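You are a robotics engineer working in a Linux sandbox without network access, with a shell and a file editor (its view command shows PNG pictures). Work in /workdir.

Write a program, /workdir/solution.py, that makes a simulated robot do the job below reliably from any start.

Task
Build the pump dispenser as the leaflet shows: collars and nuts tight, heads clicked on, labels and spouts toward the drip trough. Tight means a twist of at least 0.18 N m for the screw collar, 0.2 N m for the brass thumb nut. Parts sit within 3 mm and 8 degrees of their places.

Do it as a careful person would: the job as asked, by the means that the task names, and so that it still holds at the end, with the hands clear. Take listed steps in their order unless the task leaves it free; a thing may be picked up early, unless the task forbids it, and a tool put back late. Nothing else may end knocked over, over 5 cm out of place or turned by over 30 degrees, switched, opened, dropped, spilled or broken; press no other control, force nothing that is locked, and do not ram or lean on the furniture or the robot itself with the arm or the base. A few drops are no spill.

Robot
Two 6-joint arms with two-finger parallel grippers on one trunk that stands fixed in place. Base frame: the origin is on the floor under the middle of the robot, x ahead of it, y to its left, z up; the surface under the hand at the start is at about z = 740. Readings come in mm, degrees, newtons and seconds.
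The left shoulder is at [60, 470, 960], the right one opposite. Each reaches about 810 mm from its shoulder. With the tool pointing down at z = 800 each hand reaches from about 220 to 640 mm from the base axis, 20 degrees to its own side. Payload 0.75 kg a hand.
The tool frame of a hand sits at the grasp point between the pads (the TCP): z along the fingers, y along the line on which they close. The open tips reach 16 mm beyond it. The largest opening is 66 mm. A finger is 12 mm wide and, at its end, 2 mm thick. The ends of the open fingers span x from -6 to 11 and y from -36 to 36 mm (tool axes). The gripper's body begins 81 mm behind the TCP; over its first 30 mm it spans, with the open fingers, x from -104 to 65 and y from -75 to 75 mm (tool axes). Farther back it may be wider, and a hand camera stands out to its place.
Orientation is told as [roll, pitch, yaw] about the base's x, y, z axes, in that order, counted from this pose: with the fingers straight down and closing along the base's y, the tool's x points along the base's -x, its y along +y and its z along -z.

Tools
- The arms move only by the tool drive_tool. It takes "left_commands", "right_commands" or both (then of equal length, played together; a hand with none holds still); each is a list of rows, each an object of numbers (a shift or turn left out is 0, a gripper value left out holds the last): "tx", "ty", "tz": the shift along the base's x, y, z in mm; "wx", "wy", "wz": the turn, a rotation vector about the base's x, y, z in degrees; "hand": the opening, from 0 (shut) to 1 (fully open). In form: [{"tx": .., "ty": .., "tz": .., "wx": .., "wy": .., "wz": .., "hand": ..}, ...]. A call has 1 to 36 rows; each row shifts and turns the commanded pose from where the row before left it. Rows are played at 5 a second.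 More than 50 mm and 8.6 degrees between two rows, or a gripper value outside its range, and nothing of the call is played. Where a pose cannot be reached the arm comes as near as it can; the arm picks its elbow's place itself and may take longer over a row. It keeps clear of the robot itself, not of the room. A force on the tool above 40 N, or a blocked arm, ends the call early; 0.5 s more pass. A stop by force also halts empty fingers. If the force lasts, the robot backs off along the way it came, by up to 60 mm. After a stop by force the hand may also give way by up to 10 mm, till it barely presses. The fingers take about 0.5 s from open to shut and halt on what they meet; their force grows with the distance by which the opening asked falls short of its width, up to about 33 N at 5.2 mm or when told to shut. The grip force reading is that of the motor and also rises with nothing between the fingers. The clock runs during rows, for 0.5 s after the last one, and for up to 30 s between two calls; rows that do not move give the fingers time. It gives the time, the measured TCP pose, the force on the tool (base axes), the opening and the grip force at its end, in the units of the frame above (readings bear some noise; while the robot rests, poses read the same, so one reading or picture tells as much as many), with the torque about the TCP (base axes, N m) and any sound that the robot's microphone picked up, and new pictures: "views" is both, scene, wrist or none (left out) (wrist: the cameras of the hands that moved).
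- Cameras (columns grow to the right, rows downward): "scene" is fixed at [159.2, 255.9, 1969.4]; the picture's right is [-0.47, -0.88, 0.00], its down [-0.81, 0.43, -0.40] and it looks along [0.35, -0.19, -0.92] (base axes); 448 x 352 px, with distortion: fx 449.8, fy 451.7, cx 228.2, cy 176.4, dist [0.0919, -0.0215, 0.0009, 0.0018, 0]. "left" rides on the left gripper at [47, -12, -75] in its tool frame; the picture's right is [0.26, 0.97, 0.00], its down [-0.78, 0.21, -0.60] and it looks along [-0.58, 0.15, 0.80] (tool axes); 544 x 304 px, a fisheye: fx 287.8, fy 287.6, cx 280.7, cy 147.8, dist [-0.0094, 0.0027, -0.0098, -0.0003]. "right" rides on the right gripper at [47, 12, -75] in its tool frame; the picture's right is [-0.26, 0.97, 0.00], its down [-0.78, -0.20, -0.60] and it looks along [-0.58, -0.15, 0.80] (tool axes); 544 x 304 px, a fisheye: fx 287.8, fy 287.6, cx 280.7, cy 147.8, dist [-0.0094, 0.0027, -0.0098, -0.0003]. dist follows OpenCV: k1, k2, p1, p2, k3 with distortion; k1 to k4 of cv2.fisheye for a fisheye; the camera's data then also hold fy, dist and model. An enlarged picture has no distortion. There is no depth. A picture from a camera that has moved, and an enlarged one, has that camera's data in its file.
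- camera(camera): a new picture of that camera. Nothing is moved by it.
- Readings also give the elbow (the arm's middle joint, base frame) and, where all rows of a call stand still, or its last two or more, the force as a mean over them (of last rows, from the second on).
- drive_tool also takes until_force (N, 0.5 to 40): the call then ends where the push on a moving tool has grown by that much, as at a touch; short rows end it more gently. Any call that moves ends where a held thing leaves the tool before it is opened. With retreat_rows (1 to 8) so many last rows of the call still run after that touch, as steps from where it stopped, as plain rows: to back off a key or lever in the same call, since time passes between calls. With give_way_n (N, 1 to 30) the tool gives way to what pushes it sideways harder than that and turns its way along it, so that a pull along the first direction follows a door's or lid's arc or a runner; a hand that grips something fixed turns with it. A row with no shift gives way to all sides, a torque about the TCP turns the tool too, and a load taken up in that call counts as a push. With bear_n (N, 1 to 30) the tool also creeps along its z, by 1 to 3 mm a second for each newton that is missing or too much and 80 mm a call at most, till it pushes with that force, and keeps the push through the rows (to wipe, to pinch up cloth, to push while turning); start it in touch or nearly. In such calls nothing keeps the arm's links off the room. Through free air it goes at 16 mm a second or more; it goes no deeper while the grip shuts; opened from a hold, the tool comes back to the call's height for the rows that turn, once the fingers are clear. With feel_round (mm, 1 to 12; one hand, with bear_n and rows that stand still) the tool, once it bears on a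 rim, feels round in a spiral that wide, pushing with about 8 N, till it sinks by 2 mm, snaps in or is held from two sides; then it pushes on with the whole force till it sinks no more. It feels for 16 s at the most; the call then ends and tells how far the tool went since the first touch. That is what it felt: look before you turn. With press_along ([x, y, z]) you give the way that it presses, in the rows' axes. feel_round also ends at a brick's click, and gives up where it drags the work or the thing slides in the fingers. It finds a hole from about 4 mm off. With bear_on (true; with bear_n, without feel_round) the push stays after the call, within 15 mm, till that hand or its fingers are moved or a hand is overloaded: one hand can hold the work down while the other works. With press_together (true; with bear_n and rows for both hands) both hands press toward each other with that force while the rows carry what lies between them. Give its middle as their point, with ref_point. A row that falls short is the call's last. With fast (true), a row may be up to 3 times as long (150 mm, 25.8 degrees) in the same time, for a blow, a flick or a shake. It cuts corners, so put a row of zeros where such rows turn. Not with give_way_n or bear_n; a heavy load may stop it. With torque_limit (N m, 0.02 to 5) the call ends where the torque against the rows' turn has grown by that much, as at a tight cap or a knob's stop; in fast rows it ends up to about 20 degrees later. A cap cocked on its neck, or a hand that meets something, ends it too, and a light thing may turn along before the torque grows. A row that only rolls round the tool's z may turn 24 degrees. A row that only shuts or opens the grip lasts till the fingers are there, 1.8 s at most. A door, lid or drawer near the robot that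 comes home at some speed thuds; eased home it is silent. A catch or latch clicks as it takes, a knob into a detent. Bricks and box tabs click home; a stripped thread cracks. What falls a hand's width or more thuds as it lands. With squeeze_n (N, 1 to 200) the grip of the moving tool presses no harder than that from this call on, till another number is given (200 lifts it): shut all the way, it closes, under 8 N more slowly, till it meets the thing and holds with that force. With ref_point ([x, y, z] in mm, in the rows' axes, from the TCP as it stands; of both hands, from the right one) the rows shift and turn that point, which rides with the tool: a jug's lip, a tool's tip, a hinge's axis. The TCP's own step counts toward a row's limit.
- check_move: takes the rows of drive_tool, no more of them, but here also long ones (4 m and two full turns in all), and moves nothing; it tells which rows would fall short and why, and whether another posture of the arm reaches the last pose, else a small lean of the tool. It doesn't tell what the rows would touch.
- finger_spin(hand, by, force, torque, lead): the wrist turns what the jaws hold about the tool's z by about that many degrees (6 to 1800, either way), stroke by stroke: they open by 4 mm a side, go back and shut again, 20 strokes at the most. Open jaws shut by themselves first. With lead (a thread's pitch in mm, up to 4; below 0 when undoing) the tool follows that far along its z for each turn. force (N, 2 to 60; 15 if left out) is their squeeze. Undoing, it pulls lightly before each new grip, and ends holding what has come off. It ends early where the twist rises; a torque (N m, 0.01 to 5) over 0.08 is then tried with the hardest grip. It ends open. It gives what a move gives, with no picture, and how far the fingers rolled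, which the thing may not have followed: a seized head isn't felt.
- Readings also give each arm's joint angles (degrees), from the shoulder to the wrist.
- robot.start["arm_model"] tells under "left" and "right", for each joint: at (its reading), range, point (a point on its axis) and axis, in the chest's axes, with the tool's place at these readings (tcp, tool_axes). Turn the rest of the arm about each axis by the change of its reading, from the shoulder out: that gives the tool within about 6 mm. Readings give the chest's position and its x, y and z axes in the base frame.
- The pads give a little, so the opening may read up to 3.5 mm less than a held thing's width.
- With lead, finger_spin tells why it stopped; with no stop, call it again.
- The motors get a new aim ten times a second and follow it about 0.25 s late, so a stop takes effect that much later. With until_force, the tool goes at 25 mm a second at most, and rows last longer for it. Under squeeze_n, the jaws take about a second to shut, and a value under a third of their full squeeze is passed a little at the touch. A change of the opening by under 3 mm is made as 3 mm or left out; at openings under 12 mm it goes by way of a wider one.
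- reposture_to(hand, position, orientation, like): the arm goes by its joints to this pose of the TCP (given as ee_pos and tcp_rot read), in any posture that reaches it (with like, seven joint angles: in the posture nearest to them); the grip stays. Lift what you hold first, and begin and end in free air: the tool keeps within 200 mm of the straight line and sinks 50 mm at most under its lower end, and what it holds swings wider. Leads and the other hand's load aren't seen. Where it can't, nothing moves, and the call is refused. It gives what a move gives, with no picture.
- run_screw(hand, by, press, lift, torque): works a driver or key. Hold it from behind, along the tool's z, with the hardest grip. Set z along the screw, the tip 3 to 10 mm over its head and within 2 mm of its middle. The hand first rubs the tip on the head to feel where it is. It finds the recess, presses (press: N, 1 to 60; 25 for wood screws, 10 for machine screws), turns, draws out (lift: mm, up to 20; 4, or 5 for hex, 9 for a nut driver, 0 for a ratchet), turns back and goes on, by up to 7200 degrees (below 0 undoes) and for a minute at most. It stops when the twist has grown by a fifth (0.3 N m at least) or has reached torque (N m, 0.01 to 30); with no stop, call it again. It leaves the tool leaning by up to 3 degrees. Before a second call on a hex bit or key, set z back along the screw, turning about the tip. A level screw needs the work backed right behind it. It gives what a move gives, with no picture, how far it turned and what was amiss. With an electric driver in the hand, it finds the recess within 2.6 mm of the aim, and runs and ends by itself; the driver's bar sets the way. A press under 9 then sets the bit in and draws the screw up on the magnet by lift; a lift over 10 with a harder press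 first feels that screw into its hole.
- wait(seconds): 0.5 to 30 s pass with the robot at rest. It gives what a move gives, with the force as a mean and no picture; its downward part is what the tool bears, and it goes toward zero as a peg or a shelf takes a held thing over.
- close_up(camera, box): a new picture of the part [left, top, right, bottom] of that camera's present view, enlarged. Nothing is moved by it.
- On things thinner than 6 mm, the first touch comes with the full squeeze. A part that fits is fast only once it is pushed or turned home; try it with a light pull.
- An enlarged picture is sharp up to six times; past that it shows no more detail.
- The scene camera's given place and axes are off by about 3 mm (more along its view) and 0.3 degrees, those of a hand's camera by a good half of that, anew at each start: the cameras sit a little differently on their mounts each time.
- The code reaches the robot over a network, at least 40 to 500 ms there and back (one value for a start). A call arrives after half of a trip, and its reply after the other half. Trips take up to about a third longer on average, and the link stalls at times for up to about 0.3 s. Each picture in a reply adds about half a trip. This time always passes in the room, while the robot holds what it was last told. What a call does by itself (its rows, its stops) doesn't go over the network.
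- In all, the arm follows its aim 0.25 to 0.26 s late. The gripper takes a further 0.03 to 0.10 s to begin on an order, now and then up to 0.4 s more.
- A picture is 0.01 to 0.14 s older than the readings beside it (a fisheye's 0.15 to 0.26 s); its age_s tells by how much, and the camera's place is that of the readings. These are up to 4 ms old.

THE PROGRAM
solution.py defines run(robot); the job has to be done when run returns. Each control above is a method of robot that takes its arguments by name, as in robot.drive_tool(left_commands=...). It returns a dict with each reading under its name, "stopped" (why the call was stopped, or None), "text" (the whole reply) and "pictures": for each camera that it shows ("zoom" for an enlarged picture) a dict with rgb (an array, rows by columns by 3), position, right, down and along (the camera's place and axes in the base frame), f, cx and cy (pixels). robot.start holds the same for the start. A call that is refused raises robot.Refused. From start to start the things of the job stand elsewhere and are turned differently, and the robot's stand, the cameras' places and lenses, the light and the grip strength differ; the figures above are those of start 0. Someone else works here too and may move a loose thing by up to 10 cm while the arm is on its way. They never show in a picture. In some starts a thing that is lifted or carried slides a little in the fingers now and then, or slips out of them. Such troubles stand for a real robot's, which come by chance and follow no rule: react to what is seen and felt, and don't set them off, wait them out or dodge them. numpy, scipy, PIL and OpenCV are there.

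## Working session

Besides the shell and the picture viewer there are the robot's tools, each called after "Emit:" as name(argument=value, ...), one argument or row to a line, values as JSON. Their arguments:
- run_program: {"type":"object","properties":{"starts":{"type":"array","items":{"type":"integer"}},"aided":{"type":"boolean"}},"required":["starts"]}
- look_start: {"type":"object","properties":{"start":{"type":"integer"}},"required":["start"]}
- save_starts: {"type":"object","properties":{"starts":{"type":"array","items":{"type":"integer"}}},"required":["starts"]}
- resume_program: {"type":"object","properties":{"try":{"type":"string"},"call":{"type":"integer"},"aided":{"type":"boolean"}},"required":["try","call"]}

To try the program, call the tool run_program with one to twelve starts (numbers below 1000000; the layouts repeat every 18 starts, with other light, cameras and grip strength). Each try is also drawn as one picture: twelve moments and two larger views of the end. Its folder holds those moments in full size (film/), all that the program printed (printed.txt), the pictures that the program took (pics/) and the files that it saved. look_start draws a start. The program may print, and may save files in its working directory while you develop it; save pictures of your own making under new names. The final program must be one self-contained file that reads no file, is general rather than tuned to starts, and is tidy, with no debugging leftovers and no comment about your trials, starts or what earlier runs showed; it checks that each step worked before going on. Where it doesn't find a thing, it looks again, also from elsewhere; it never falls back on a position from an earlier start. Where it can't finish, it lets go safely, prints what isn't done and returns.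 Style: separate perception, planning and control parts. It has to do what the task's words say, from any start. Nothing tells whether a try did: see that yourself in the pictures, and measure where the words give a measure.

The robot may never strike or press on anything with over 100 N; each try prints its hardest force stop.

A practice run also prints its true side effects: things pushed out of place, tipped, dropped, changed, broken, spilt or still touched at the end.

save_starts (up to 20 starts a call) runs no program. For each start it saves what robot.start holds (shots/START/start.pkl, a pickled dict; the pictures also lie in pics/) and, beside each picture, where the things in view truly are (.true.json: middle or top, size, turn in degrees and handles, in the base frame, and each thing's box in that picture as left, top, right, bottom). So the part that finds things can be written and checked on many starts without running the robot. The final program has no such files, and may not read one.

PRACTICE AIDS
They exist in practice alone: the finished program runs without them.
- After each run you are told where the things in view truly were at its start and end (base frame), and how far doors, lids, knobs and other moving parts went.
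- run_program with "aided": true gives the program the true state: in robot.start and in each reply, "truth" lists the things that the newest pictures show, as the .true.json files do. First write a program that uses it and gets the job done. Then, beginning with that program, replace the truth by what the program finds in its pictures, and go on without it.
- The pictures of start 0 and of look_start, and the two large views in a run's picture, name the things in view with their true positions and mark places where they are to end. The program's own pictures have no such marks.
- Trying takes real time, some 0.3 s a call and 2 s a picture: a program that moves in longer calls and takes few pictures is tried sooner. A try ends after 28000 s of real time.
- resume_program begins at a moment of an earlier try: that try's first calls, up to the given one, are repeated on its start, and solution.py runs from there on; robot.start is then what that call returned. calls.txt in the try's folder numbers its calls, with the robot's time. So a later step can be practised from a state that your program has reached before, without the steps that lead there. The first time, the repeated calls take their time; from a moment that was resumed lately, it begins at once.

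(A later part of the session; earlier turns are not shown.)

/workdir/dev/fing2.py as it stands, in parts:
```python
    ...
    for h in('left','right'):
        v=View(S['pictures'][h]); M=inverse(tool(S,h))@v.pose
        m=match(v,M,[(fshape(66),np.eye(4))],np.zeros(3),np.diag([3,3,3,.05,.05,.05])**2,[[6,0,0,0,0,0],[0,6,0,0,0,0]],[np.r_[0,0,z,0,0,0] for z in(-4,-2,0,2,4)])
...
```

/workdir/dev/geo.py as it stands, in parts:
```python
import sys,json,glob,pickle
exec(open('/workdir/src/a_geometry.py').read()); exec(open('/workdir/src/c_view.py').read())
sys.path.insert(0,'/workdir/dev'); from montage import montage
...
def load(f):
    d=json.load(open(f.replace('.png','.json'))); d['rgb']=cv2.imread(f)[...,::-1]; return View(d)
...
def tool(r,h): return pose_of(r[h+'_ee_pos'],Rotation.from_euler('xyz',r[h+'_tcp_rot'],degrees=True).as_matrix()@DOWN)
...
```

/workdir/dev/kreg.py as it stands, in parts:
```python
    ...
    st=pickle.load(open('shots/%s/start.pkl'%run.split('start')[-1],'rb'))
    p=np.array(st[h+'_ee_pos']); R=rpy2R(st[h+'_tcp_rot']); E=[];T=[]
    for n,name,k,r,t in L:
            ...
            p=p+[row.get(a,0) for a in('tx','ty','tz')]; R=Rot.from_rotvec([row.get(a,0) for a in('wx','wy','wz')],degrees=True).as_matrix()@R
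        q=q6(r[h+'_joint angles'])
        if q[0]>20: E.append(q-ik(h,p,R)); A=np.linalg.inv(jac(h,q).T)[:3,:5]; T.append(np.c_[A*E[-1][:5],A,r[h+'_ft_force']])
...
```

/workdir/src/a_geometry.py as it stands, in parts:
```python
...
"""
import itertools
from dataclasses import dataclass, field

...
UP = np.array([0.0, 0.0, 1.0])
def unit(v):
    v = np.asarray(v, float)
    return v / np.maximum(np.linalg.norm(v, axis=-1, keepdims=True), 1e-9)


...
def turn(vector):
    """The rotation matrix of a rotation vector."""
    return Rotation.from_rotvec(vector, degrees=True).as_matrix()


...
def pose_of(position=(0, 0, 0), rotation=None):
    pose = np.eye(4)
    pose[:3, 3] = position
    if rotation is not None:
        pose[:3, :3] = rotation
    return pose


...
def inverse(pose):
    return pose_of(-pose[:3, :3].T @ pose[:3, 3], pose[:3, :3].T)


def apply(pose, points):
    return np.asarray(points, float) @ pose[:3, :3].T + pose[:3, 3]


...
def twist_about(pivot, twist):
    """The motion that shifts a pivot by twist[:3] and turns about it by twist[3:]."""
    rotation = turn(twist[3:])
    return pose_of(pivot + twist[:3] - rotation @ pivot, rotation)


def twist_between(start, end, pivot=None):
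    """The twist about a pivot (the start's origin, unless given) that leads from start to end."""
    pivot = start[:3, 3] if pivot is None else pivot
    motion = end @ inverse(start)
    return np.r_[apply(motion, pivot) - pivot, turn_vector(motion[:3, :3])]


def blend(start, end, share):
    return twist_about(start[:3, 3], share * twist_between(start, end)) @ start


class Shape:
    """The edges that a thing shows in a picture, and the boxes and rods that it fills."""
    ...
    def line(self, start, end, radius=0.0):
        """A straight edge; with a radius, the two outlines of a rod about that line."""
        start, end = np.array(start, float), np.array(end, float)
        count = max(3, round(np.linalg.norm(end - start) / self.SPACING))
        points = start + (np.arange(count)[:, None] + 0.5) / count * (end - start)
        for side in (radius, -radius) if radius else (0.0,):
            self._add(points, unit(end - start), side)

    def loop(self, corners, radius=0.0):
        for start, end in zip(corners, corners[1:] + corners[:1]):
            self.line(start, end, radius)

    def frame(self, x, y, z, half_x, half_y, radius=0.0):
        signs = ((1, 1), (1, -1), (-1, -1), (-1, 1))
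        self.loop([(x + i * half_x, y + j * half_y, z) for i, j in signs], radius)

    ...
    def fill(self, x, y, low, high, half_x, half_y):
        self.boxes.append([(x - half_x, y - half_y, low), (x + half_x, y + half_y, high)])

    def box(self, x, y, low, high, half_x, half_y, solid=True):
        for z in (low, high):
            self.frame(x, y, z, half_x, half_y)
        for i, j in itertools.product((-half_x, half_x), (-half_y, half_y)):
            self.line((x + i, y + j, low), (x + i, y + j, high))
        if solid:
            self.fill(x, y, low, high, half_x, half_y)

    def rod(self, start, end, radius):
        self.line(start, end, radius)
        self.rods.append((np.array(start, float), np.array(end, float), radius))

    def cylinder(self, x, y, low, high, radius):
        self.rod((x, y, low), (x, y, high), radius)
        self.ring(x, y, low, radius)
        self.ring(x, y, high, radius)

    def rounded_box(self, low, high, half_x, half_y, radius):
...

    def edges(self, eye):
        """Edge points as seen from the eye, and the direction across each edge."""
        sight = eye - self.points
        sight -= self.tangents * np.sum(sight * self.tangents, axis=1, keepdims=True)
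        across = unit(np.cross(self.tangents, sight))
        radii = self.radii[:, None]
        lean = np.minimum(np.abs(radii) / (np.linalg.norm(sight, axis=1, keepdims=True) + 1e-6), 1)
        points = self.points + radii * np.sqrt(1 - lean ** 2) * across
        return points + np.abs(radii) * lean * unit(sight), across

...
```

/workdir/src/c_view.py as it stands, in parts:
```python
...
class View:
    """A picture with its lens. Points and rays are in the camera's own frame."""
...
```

View /workdir/view/a.png

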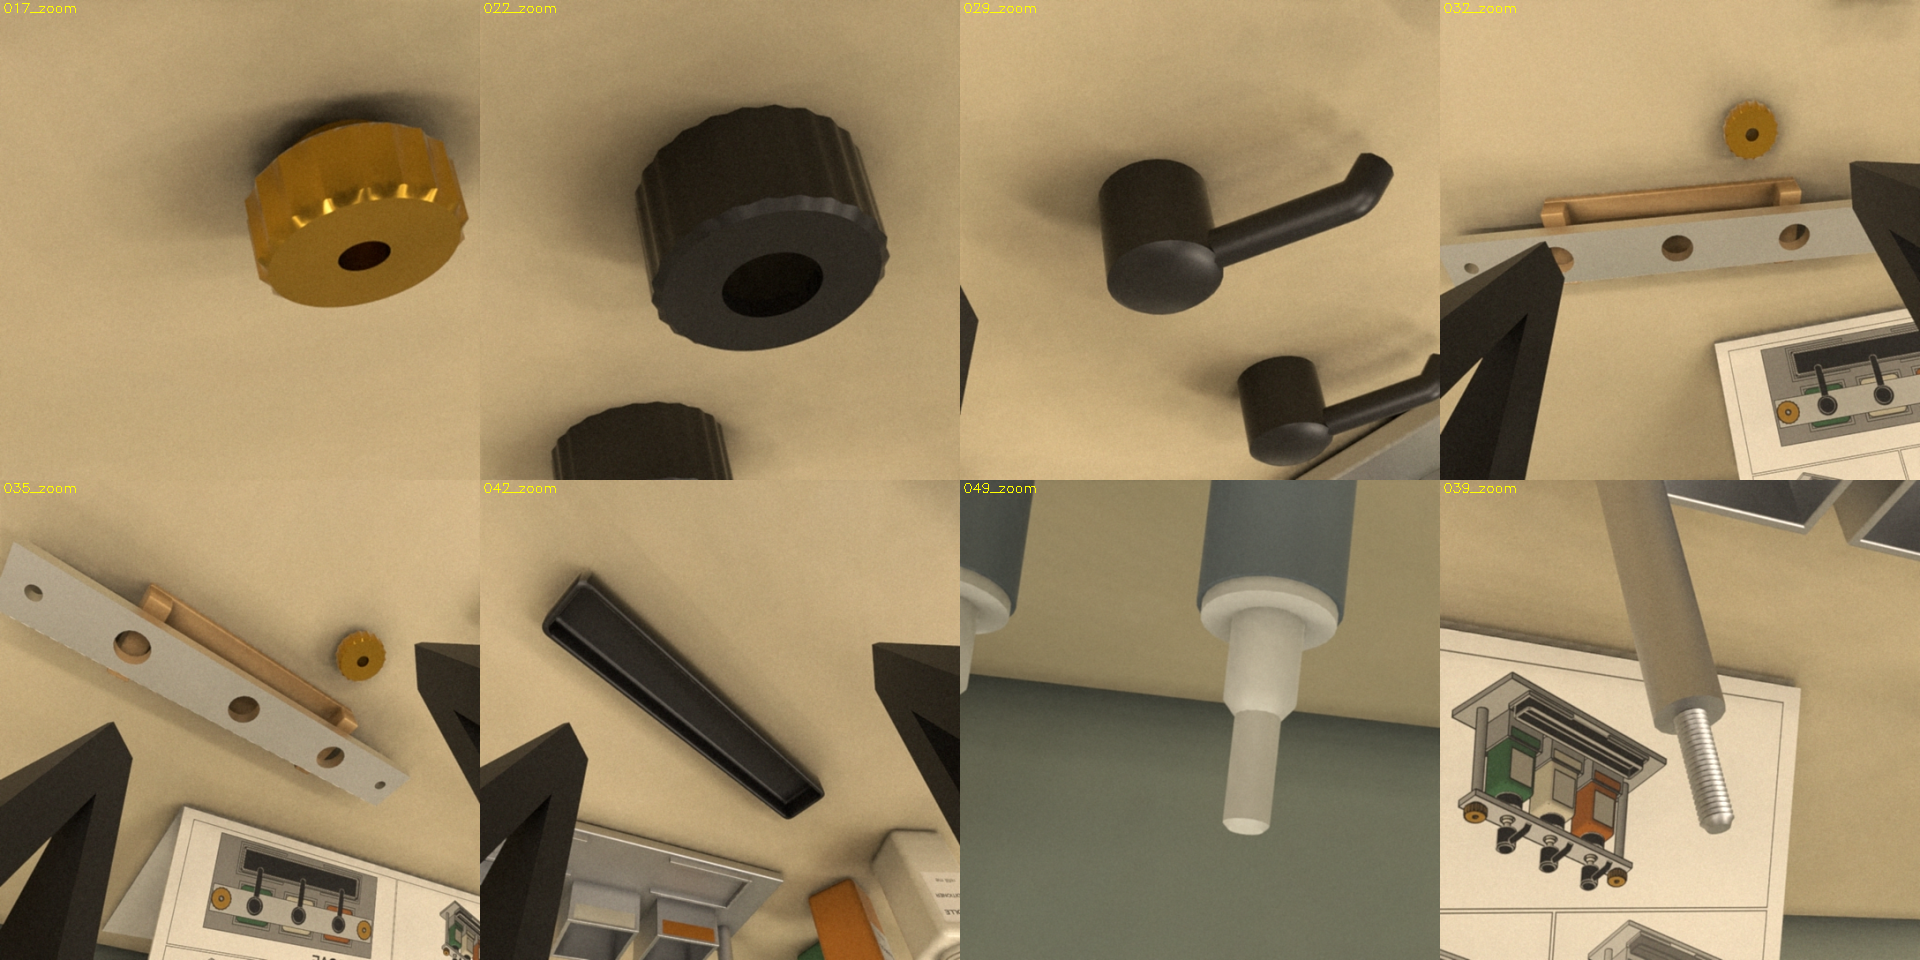

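```bash
cd /workdir && python - <<'E'
s=open('src/a_geometry.py').read()
s=s.replace('''    return Rotation.from_rotvec(vector, degrees=True).as_matrix()
''','''    return cv2.Rodrigues(np.radians(np.asarray(vector, float)))[0]
''')
s=s.replace('''def blend(start''','''def lever(pose, pivot):
    """The matrix that turns a twist in a pose's own axes into a twist about the pivot."""
    rotation = pose[:3, :3]
    swing = np.radians(np.cross(rotation.T, pivot - pose[:3, 3]).T)
    return np.block([[rotation, swing], [np.zeros((3, 3)), rotation]])


def blend(start''')
s=s.replace('''    def edges(self, eye):''','''    @functools.cached_property
    def skin(self):
        """Points on the surface, a few millimetres apart."""
        clouds = [self.points[self.radii == 0]]
        angles = np.linspace(0, 2 * np.pi, 10, endpoint=False)
        for start, end, radius in self.rods:
            across = np.linalg.svd((end - start)[None])[2][1:]
            ring = radius * np.c_[np.cos(angles), np.sin(angles)] @ across
            count = 2 + int(np.linalg.norm(end - start) / 8)
            clouds += [centre + ring for centre in np.linspace(start, end, count)]
        cloud = np.vstack(clouds)
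        return cloud[np.unique(np.floor(cloud / 4), axis=0, return_index=True)[1]]

    @functools.cached_property
    def core(self):
        """Some sixty points spread through the inside."""
        random = np.random.default_rng(0)
        clouds = [random.uniform(low, high, (1 + int(np.prod(np.subtract(high, low)) / 50), 3))
                  for low, high in self.boxes]
        for start, end, radius in self.rods:
            count = 1 + int(np.linalg.norm(end - start) * radius / 2)
            across = np.linalg.svd((end - start)[None])[2][1:]
            clouds.append(np.linspace(start, end, count) + random.uniform(-0.7, 0.7, (count, 2)) @ across * radius)
        return random.permutation(np.vstack(clouds))[:60]

    def edges(self, eye):''')
s=s.replace('import itertools\nfrom dataclasses import dataclass, field','import functools\nimport itertools\nfrom dataclasses import dataclass')
open('src/a_geometry.py','w').write(s)
E
cat > src/b_parts.py <<'E'
# ======================================================================================
# The parts. Each frame lies under the part's middle, with -x toward label, spout or trough.
# ======================================================================================

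PLATE = (57.0, 128.0, 8.0)          # half depth, half width, thickness
ROW_X, SEAT_X = 23.0, -32.0         # the row of pockets and posts; the trough's seat
POCKET_YS, POST_YS = (66.0, 0.0, -66.0), (112.0, -112.0)
POCKET_TOP, POST_TOP, STUD_TOP = 42.0, 122.0, 144.0
NECK_TOP, STEM_TOP, TUBE_LENGTH = 106.0, 39.0, 95.0
SLEEVE_YS, SLEEVE_TOP = (60.0, 0.0, -60.0), 109.0
CRADLE_TOP, BAR_THICKNESS = 18.0, 8.0


def stand_shape():
    shape = Shape()
    shape.box(0, 0, 0, PLATE[2], *PLATE[:2])
    for y in POCKET_YS:
        shape.box(ROW_X, y, PLATE[2], POCKET_TOP, 26, 26, solid=False)
        shape.frame(ROW_X, y, POCKET_TOP, 23.1, 23.1)
        for wall in (-24.5, 24.5):
            shape.fill(ROW_X + wall, y, PLATE[2], POCKET_TOP, 1.5, 26)
            shape.fill(ROW_X, y + wall, PLATE[2], POCKET_TOP, 26, 1.5)
        shape.loop([(ROW_X - 26.2, y + dy, z) for dy, z in ((-22, 28.7), (22, 28.7), (22, 41), (-22, 41))])
    for y in POST_YS:
        shape.cylinder(ROW_X, y, PLATE[2], POST_TOP, 6.5)
        shape.rod((ROW_X, y, POST_TOP), (ROW_X, y, STUD_TOP), 2.8)
        for dx, dy in ((17.8, 96.5), (20.2, 98.9)):
            rail = [(SEAT_X + x, np.sign(y) * end, 13) for x, end in ((-dx, 36), (-dx, dy), (dx, dy), (dx, 36))]
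            for start, end in zip(rail, rail[1:]):
                shape.line(start, end)
    return shape


def trough_shape():
    shape = Shape(dark=True)
    shape.box(0, 0, 2, 17.5, 16.4, 90.2)
    shape.box(0, 0, 2, 17.5, 11.6, 95)
    for x, y in itertools.product((-11.6, 11.6), (-90.2, 90.2)):
        shape.cylinder(x, y, 2, 17.5, 4.8)
    return shape


def flask_shape():
    shape = Shape()
    shape.rounded_box(0, 92, 22, 22, 5)
    shape.cylinder(0, 0, 92, NECK_TOP, 11.8)
    shape.ring(0, 0, NECK_TOP, 9)
    shape.loop([(-22.1, y, z) for y, z in ((-16.7, 42), (16.7, 42), (16.7, 82.5), (-16.7, 82.5))])
    return shape


def tube_shape():
    """The frame lies under the flange."""
    shape = Shape()
    for low, high, radius in ((0, 2, 12), (2, 16.5, 6.4), (19, STEM_TOP, 3.9)):
        shape.cylinder(0, 0, low, high, radius)
    shape.rod((0, 0, -TUBE_LENGTH), (0, 0, 0), 3)
    return shape


def collar_shape():
    shape = Shape(dark=True)
    shape.cylinder(0, 0, 0, 17, 16)
    return shape


def bar_shape():
    shape = Shape()
    shape.box(0, 0, 0, BAR_THICKNESS, 16, 125)
    for y in POCKET_YS + POST_YS:
        shape.ring(0, y, BAR_THICKNESS, 8.7 if y in POCKET_YS else 3.4)
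    return shape


def nut_shape():
    shape = Shape()
    shape.cylinder(0, 0, 5, 14.4, 12.9)
    shape.rod((0, 0, 0), (0, 0, 5), 6.9)
    shape.ring(0, 0, 15, 3.3)
    return shape


def head_shape():
    shape = Shape(dark=True)
    shape.cylinder(0, 0, 0, 21.2, 11.4)
    shape.rod((-10.4, 0, 18.1), (-39.7, 0, 18.1), 3.8)
    shape.rod((-39.7, 0, 18.1), (-46.2, 0, 10.8), 3.8)
    return shape


def rack_shape():
    shape = Shape()
    shape.box(0, 0, 0, 7, 28, 85)
    for y in SLEEVE_YS:
        shape.cylinder(0, y, 7, SLEEVE_TOP, 13)
    return shape


def cradle_shape():
    shape = Shape()
    shape.box(0, 0, 0, 4, 22, 72)
    for y in (-66, 66):
        shape.box(0, y, 4, CRADLE_TOP, 22, 6)
    return shape


def leaflet_shape():
    """A sheet that stands on its long edge; LEAFLET_LEAN leans it back."""
    shape = Shape()
    shape.loop([(0, 210, 0), (0, -210, 0), (0, -210, 299), (0, 210, 299)])
    shape.fill(0.5, 0, 0, 299, 0.5, 210)
    return shape


# Colours against the table's: bounds on log green, log red / green and log blue / green.
GREY = ((-0.55, -0.11, 0.08), (0.15, 0.0, 0.26))
SLATE = ((-1.1, -0.22, -0.085), (-0.2, -0.085, 0.4))
BLACK = ((-9.0, -0.16, 0.0), (-0.55, 0.06, 0.5))
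WHITE = ((0.06, -0.1, 0.03), (9.0, 0.03, 0.3))
ORANGE = ((-1.2, 0.26, -9.0), (0.2, 9.0, -0.1))
GREEN = ((-1.2, -9.0, -0.5), (0.2, -0.22, 0.2))
BRASS = ((-1.2, 0.05, -9.0), (0.4, 0.3, -0.35))
WOOD = ((-1.0, 0.08, -0.4), (0.0, 0.3, -0.05))


@dataclass(frozen=True, eq=False)
class Kind:
    name: str
    shape: Shape
    colour: tuple
    symmetry: float = 360.0     # the turn about z after which it looks the same; 0 if round
    width: float = 0.0          # between the pads
    grip_z: float = 0.0         # height of the pads' middle
    rest: tuple = (0, 0, 0, 0, 0, 0)    # the twist from a pose on the table to how it is laid out


STAND = Kind("stand", stand_shape(), GREY)
TROUGH = Kind("drip trough", trough_shape(), BLACK, 180, 33, 15)
SHAMPOO = Kind("shampoo flask", flask_shape(), ORANGE, 360, 24, 101)
CONDITIONER = Kind("conditioner flask", SHAMPOO.shape, WHITE, 360, 24, 101)
BODY_WASH = Kind("body wash flask", SHAMPOO.shape, GREEN, 360, 24, 101)
TUBE = Kind("dip tube", tube_shape(), WHITE, 0, 13, 13)
COLLAR = Kind("screw collar", collar_shape(), BLACK, 0, 32, 12)
BAR = Kind("locking bar", bar_shape(), GREY, 180, 32, 5, (0, 0, CRADLE_TOP, 0, 0, 0))
NUT = Kind("thumb nut", nut_shape(), BRASS, 0, 26, 11)
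HEAD = Kind("pump head", head_shape(), BLACK, 360, 23, 11)
RACK = Kind("tube rack", rack_shape(), SLATE, 180)
CRADLE = Kind("bar rest", cradle_shape(), WOOD, 180)
LEAFLET = Kind("leaflet", leaflet_shape(), WHITE, rest=(0, 0, 0, 0, 30, 0))
FLASKS = (SHAMPOO, CONDITIONER, BODY_WASH)      # from left to right, as on the leaflet


# ======================================================================================
# The robot
# ======================================================================================

SIDES = {"left": -1, "right": 1}
TOOL_DOWN = np.diag([-1.0, 1.0, -1.0])
UPPER_ARM, FOREARM, HAND_LENGTH = np.array([59.55, 0.0, 300.0]), 300.0, 200.0
FULL_OPENING, TIP_Z = 66.0, 16.0

# Convex hulls of a shut finger in the tool frame.
BLADE = np.array([(8.8, -0.2, 16), (8.8, 0.8, 16), (-1.2, -0.3, 16.1), (-29.5, 7.4, -68.5),
                  (24.9, 39.7, -68.5), (24.9, 9, -68.5), (-29.5, 39.7, -68.5)])
KNUCKLE = np.array([(17.7 + 10.5 * np.cos(a), y, -50.5 + 10.5 * np.sin(a))
                    for a in np.radians(range(-90, 91, 30)) for y in (6, 25)]
                   + [(x, y, -80) for x in (-20, 18) for y in (8, 34)])
# The gripper's rail and its cameras as boxes in the tool frame.
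HAND_BOXES = np.array([[(-38, -75, -150), (38, 75, -68)], [(-104, -28, -150), (0, 28, -81)],
                       [(0, -32, -120), (66, 32, -66)]])


def shoulder(side):
    return np.array([60.0, -470.0 * SIDES[side], 960.0])


def links(side, joints):
    """The pose of each link; the last one is the tool."""
    roll, pitch = SIDES[side] * UP, np.array([0.0, 1.0, 0.0])
    offsets = (shoulder(side), 0 * UP, UPPER_ARM, FOREARM * UP, 0 * UP, HAND_LENGTH * UP)
    steps = [pose_of(offset, turn(angle * axis))
             for offset, axis, angle in zip(offsets, (roll, pitch, pitch, roll, pitch, roll), joints)]
    return list(itertools.accumulate(steps, np.matmul))


def tool_pose(side, joints):
    return links(side, joints)[-1]


def jacobian(side, joints, pivot=None):
    """The tool's twist about a pivot (the TCP, unless given) for each degree of each joint."""
    poses = links(side, joints)
    pivot = poses[-1][:3, 3] if pivot is None else pivot
    axes = np.array([pose[:3, 1] if i in (1, 2, 4) else SIDES[side] * pose[:3, 2] for i, pose in enumerate(poses)])
    return np.c_[np.radians(np.cross(axes, [pivot - pose[:3, 3] for pose in poses])), axes].T


def joints_for(side, pose):
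    """The elbow-up, wrist-down posture for a tool pose; the arm is straight if that is too far."""
    wrist = pose[:3, 3] - HAND_LENGTH * pose[:3, 2] - shoulder(side)
    upper, bend = np.linalg.norm(UPPER_ARM), np.arctan2(UPPER_ARM[0], UPPER_ARM[2])
    elbow = np.arccos(np.clip((wrist @ wrist - upper ** 2 - FOREARM ** 2) / (2 * upper * FOREARM), -1, 1))
    swing = np.arctan2(wrist[1], wrist[0])
    lift = (np.arctan2(np.hypot(wrist[0], wrist[1]), wrist[2])
            - np.arctan2(FOREARM * np.sin(elbow), upper + FOREARM * np.cos(elbow)))
    rest = (turn(np.degrees((0, 0, swing))) @ turn(np.degrees((0, lift + elbow, 0)))).T @ pose[:3, :3]
    sign = SIDES[side]
    return np.degrees([sign * swing, lift - bend, elbow + bend, sign * np.arctan2(rest[1, 2], rest[0, 2]),
                       np.arccos(np.clip(rest[2, 2], -1, 1)), sign * np.arctan2(rest[2, 1], -rest[2, 0])])


def gravity_load(side, joints):
    """The hand's lever on each joint, in metres: the joints sag in proportion to it."""
    weight_at = apply(tool_pose(side, joints), (0, 0, -HAND_LENGTH / 2))
    return -np.degrees(jacobian(side, joints, weight_at)[2]) / 1000


def finger_hulls(opening):
    return [(hull + (0, opening / 2, 0)) * (1, side, 1) for hull in (BLADE, KNUCKLE) for side in (-1, 1)]


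def finger_shape(opening):
    """The edges of the fingers that stand out in their own hand's camera."""
    shape = Shape()
    for near, outer, far, far_base, outer_base, *_ in finger_hulls(opening)[:2]:
        shape.line(near, far)
        shape.line(far, far + 0.55 * (far_base - far))
        shape.line(outer, outer + 0.45 * (outer_base - outer))
    return shape


def hand_distance(points, opening):
    """How far the nearest of some points in the tool frame is from the hand."""
    x, y, z = points[:, 0], np.abs(points[:, 1]) - opening / 2, points[:, 2]
    back = TIP_Z - z
    gaps = [np.c_[np.maximum(0.98 * (x - 9 - 0.24 * back), 0.95 * (-x - 1.5 - 0.33 * back)),
                  np.maximum(-y, 0.91 * (y - 1.5 - 0.46 * back)), np.maximum(-back, back - 90)]]
    gaps += [np.maximum(low - points, points - high) for low, high in HAND_BOXES]
    gaps = np.vstack(gaps)
    return np.min(np.linalg.norm(np.maximum(gaps, 0), axis=1) + np.minimum(gaps.max(1), 0), initial=np.inf)


E
sed -i 's/SLATE = ((-1.1, -0.22, -0.085)/SLATE = ((-1.1, -0.22, 0.1)/; s/A sheet that stands on its long edge; LEAFLET_LEAN leans it back./A sheet that stands on its long edge./' src/b_parts.py
cat > src/d_world.py <<'E'
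# ======================================================================================
# Perception: where everything is, and how well that is known
# ======================================================================================

class Frame:
    """A pose on a parent. Its error is a twist in its own axes, one block of the world's filter."""

    def __init__(self, world, parent, local, errors):
        self.parent, self.local, self.block = parent, local, world.allocate(errors)
        world.frames.append(self)

    @property
    def pose(self):
        return self.parent.pose @ self.local if self.parent else self.local

    @property
    def position(self):
        return self.pose[:3, 3]

    @property
    def root(self):
        return self.parent.root if self.parent else self

    def add_slopes(self, slopes, pivot, sign):
        slopes[:, self.block] += sign * lever(self.pose, pivot)
        if self.parent:
            self.parent.add_slopes(slopes, pivot, sign)

    def correct(self, change):
        self.local = self.local @ twist_about(np.zeros(3), change[self.block])


class Thing(Frame):
    def __init__(self, world, kind, parent, local, errors):
        super().__init__(world, parent, local, errors)
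        self.kind, self.lost, self.fitted = kind, False, False
        world.things.append(self)

    @property
    def body(self):
        return self.kind.shape, self.pose

    @property
    def skin(self):
        return apply(self.pose, self.kind.shape.skin)

    @property
    def grip_point(self):
        return apply(self.pose, self.kind.grip_z * UP)


class Hand(Frame):
    """The true tool pose: the joint readings, plus offsets and flex, plus some passing slack."""

    OFFSETS = (1.2, 0.7, 0.9, 3.0, 2.5, 2.5)
    FLEX = (0.01, 1.5, 1.5, 6.0, 6.0, 0.01)
    SLACK = np.array([1.5, 1.5, 1.5, 0.5, 0.5, 0.5])

    def __init__(self, world, side, start):
        super().__init__(world, None, np.eye(4), self.SLACK)
        self.side, self.held = side, None
        self.calibration, self.joint_block = np.zeros(12), world.allocate(self.OFFSETS + self.FLEX)
        self.read(start)
        mount = inverse(self.reading) @ View(start["pictures"][side]).pose
        self.camera = Frame(world, self, mount, (1.3, 1.3, 1.3, 0.15, 0.15, 0.15))

    def read(self, reply):
        rotation = Rotation.from_euler("xyz", reply[self.side + "_tcp_rot"], degrees=True).as_matrix()
        self.reading = pose_of(reply[self.side + "_ee_pos"], rotation @ TOOL_DOWN)
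        self.opening = reply[self.side + "_width"]
        rounded = np.delete(reply[self.side + "_joint angles"], 2).astype(float)
        slopes = jacobian(self.side, rounded)
        miss = twist_between(tool_pose(self.side, rounded), self.reading)
        self.joints = rounded + np.linalg.solve(slopes.T @ slopes + np.eye(6), slopes.T @ miss)
        self.load = gravity_load(self.side, self.joints)
        self.locate()

    def locate(self):
        self.true_joints = self.joints + self.calibration[:6] + self.calibration[6:] * self.load
        self.flange = tool_pose(self.side, self.true_joints)

    @property
    def pose(self):
        return self.flange @ self.local

    def readings_for(self, pose):
        """The joint readings at which the tool truly has that pose."""
        joints = joints_for(self.side, pose @ inverse(self.local)) - self.calibration[:6]
        return joints - self.calibration[6:] * gravity_load(self.side, joints)

    def add_slopes(self, slopes, pivot, sign):
        super().add_slopes(slopes, pivot, sign)
        columns = jacobian(self.side, self.true_joints, pivot)
        slopes[:, self.joint_block] += sign * np.c_[columns, columns * self.load]

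    def correct(self, change):
        super().correct(change)
        self.calibration += change[self.joint_block]
        self.locate()

    def hulls(self):
        """Convex point sets that cover the whole arm."""
        _, base, elbow, wrist, *_ = (pose[:3, 3] for pose in links(self.side, self.true_joints))
        ball = 58 * unit(np.delete(list(itertools.product((-1, 0, 1), repeat=3)), 13, axis=0))
        spine = (base - 150 * UP, base, elbow, wrist, apply(self.pose, (0, 0, -150)))
        boxes = [list(itertools.product(*box.T)) for box in HAND_BOXES]
        return ([np.r_[start + ball, end + ball] for start, end in zip(spine, spine[1:])]
                + [apply(self.pose, hull) for hull in boxes + finger_hulls(self.opening)])


class World:
    """A Kalman filter over the things, the hands and the cameras."""

    def __init__(self, start):
        self.covariance, self.frames, self.things = np.zeros((0, 0)), [], []
        self.hands = {side: Hand(self, side, start) for side in SIDES}
        self.overview = View(start["pictures"]["scene"])
        self.scene = Frame(self, None, self.overview.pose, (3, 3, 6, 0.3, 0.3, 0.3))

    def allocate(self, errors):
        size = len(self.covariance)
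        self.covariance = np.pad(self.covariance, (0, len(errors)))
        self.covariance[size:, size:] = np.diag(np.square(errors))
        return slice(size, size + len(errors))

    def all(self, *kinds):
        return [thing for thing in self.things if not thing.lost and (thing.kind in kinds or not kinds)]

    def read(self, reply):
        """Takes new joint readings. The farther an arm went, the less of its slack is left."""
        for hand in self.hands.values():
            before = hand.joints
            hand.read(reply)
            travel = np.linalg.norm(hand.joints - before)
            kept = np.exp(-travel / 60 - min(travel, 1) / 50)
            hand.local = blend(np.eye(4), hand.local, kept)
            self.covariance[hand.block] *= kept
            self.covariance[:, hand.block] *= kept
            self.covariance[hand.block, hand.block] += np.diag((1 - kept ** 2) * hand.SLACK ** 2)

    def slopes(self, frame, reference, pivot):
        """How the twist of a frame against a reference depends on the filter's errors."""
        slopes = np.zeros((6, len(self.covariance)))
        for member, sign in ((frame, 1), (reference, -1)):
            if member:
                member.add_slopes(slopes, pivot, sign)
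        return slopes

    def doubt(self, frame, reference, pivot):
        slopes = self.slopes(frame, reference, pivot)
        return slopes @ self.covariance @ slopes.T

    def measure(self, frame, reference, pivot, information, pull):
        """Takes in a twist of a frame against a reference; pull is information times twist."""
        slopes = self.slopes(frame, reference, pivot)
        shared = self.covariance @ slopes.T
        gain = shared @ np.linalg.inv(np.eye(6) + information @ slopes @ shared)
        covariance = self.covariance - gain @ information @ shared.T
        self.covariance = (covariance + covariance.T) / 2
        change = gain @ pull
        for member in self.frames:
            member.correct(change)

    def loosen(self, thing, errors, about=None):
        """Allows for a thing having moved, by errors along and about the axes of a pose."""
        about = thing.pose if about is None else about
        spread = lever(inverse(thing.pose) @ about, np.zeros(3)) * errors
        self.covariance[thing.block, thing.block] += spread @ spread.T

    def put(self, thing, parent, local, errors):
        """Forgets what was known of a thing's pose and sets it anew."""
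        thing.parent, thing.local, thing.lost = parent, local, False
        self.covariance[thing.block] = self.covariance[:, thing.block] = 0
        self.loosen(thing, errors)

    def hand_over(self, thing, parent):
        """Lets a thing ride on a new parent from where it is now."""
        pose, carry = thing.pose, np.eye(len(self.covariance))
        carry[thing.block] = lever(pose, thing.position).T @ self.slopes(thing, parent, thing.position)
        self.covariance = carry @ self.covariance @ carry.T
        thing.parent, thing.local = parent, inverse(parent.pose) @ pose if parent else pose

    def constrain(self, thing, reference, pose, errors):
        """Takes in that a thing has a pose, within errors along and about that pose's axes."""
        weights = np.linalg.inv(lever(pose, thing.position) * errors)
        information = weights.T @ weights
        self.measure(thing, reference, thing.position, information, information @ twist_between(thing.pose, pose))


E
python - <<'E'
import pickle
for f in 'a_geometry b_parts c_view d_world'.split(): exec(open(f'/workdir/src/{f}.py').read())
np.set_printoptions(suppress=True,precision=2,linewidth=200)
for s in(0,5):
    S=pickle.load(open(f'/workdir/shots/{s}/start.pkl','rb')); w=World(S)
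    for h in w.hands.values(): print(h.joints,S[h.side+'_joint angles'],twist_between(h.pose,h.reading),h.load,joints_for(h.side,h.pose))
for k in(STAND,TROUGH,SHAMPOO,TUBE,COLLAR,BAR,NUT,HEAD,RACK,LEAFLET): print(k.name,len(k.shape.points),len(k.shape.skin),len(k.shape.core))
E
```

```text
[-44.22   2.04  94.78  -0.05  84.78 -44.  ] [-44.3, 2.0, 0.0, 94.8, -0.1, 84.8, -44.0] [ 0.02 -0.   -0.   -0.02  0.01  0.  ] [-0.    0.37  0.3   0.   -0.    0.  ] [-44.22   2.04  94.78  -0.05  84.78 -44.  ]
[51.39 14.07 74.95  0.08 92.18 51.04] [51.4, 14.1, 0.0, 75.0, 0.1, 92.2, 51.0] [ 0.    0.01  0.01 -0.02 -0.02 -0.04] [-0.    0.43  0.3  -0.   -0.    0.  ] [51.39 14.07 74.95  0.08 92.18 51.04]
[42.43 15.9  86.26 -0.02 79.09 42.22] [42.4, 15.9, 0.0, 86.3, 0.0, 79.1, 42.2] [ 0.   -0.01  0.    0.05 -0.01  0.01] [-0.    0.43  0.29  0.   -0.    0.  ] [42.43 15.9  86.26 -0.02 79.09 42.22]
[43.27 18.25 82.8  -0.12 80.19 43.09] [43.3, 18.3, 0.0, 82.8, -0.1, 80.2, 43.1] [-0.   -0.01  0.    0.03 -0.03  0.01] [-0.    0.44  0.29  0.   -0.    0.  ] [43.27 18.25 82.8  -0.12 80.19 43.09]
stand 2210 1394 60
drip trough 928 480 60
shampoo flask 688 740 60
dip tube 290 122 60
screw collar 142 80 60
locking bar 597 346 60
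thumb nut 131 90 60
pump head 140 94 60
tube rack 930 756 60
leaflet 576 358 60
```

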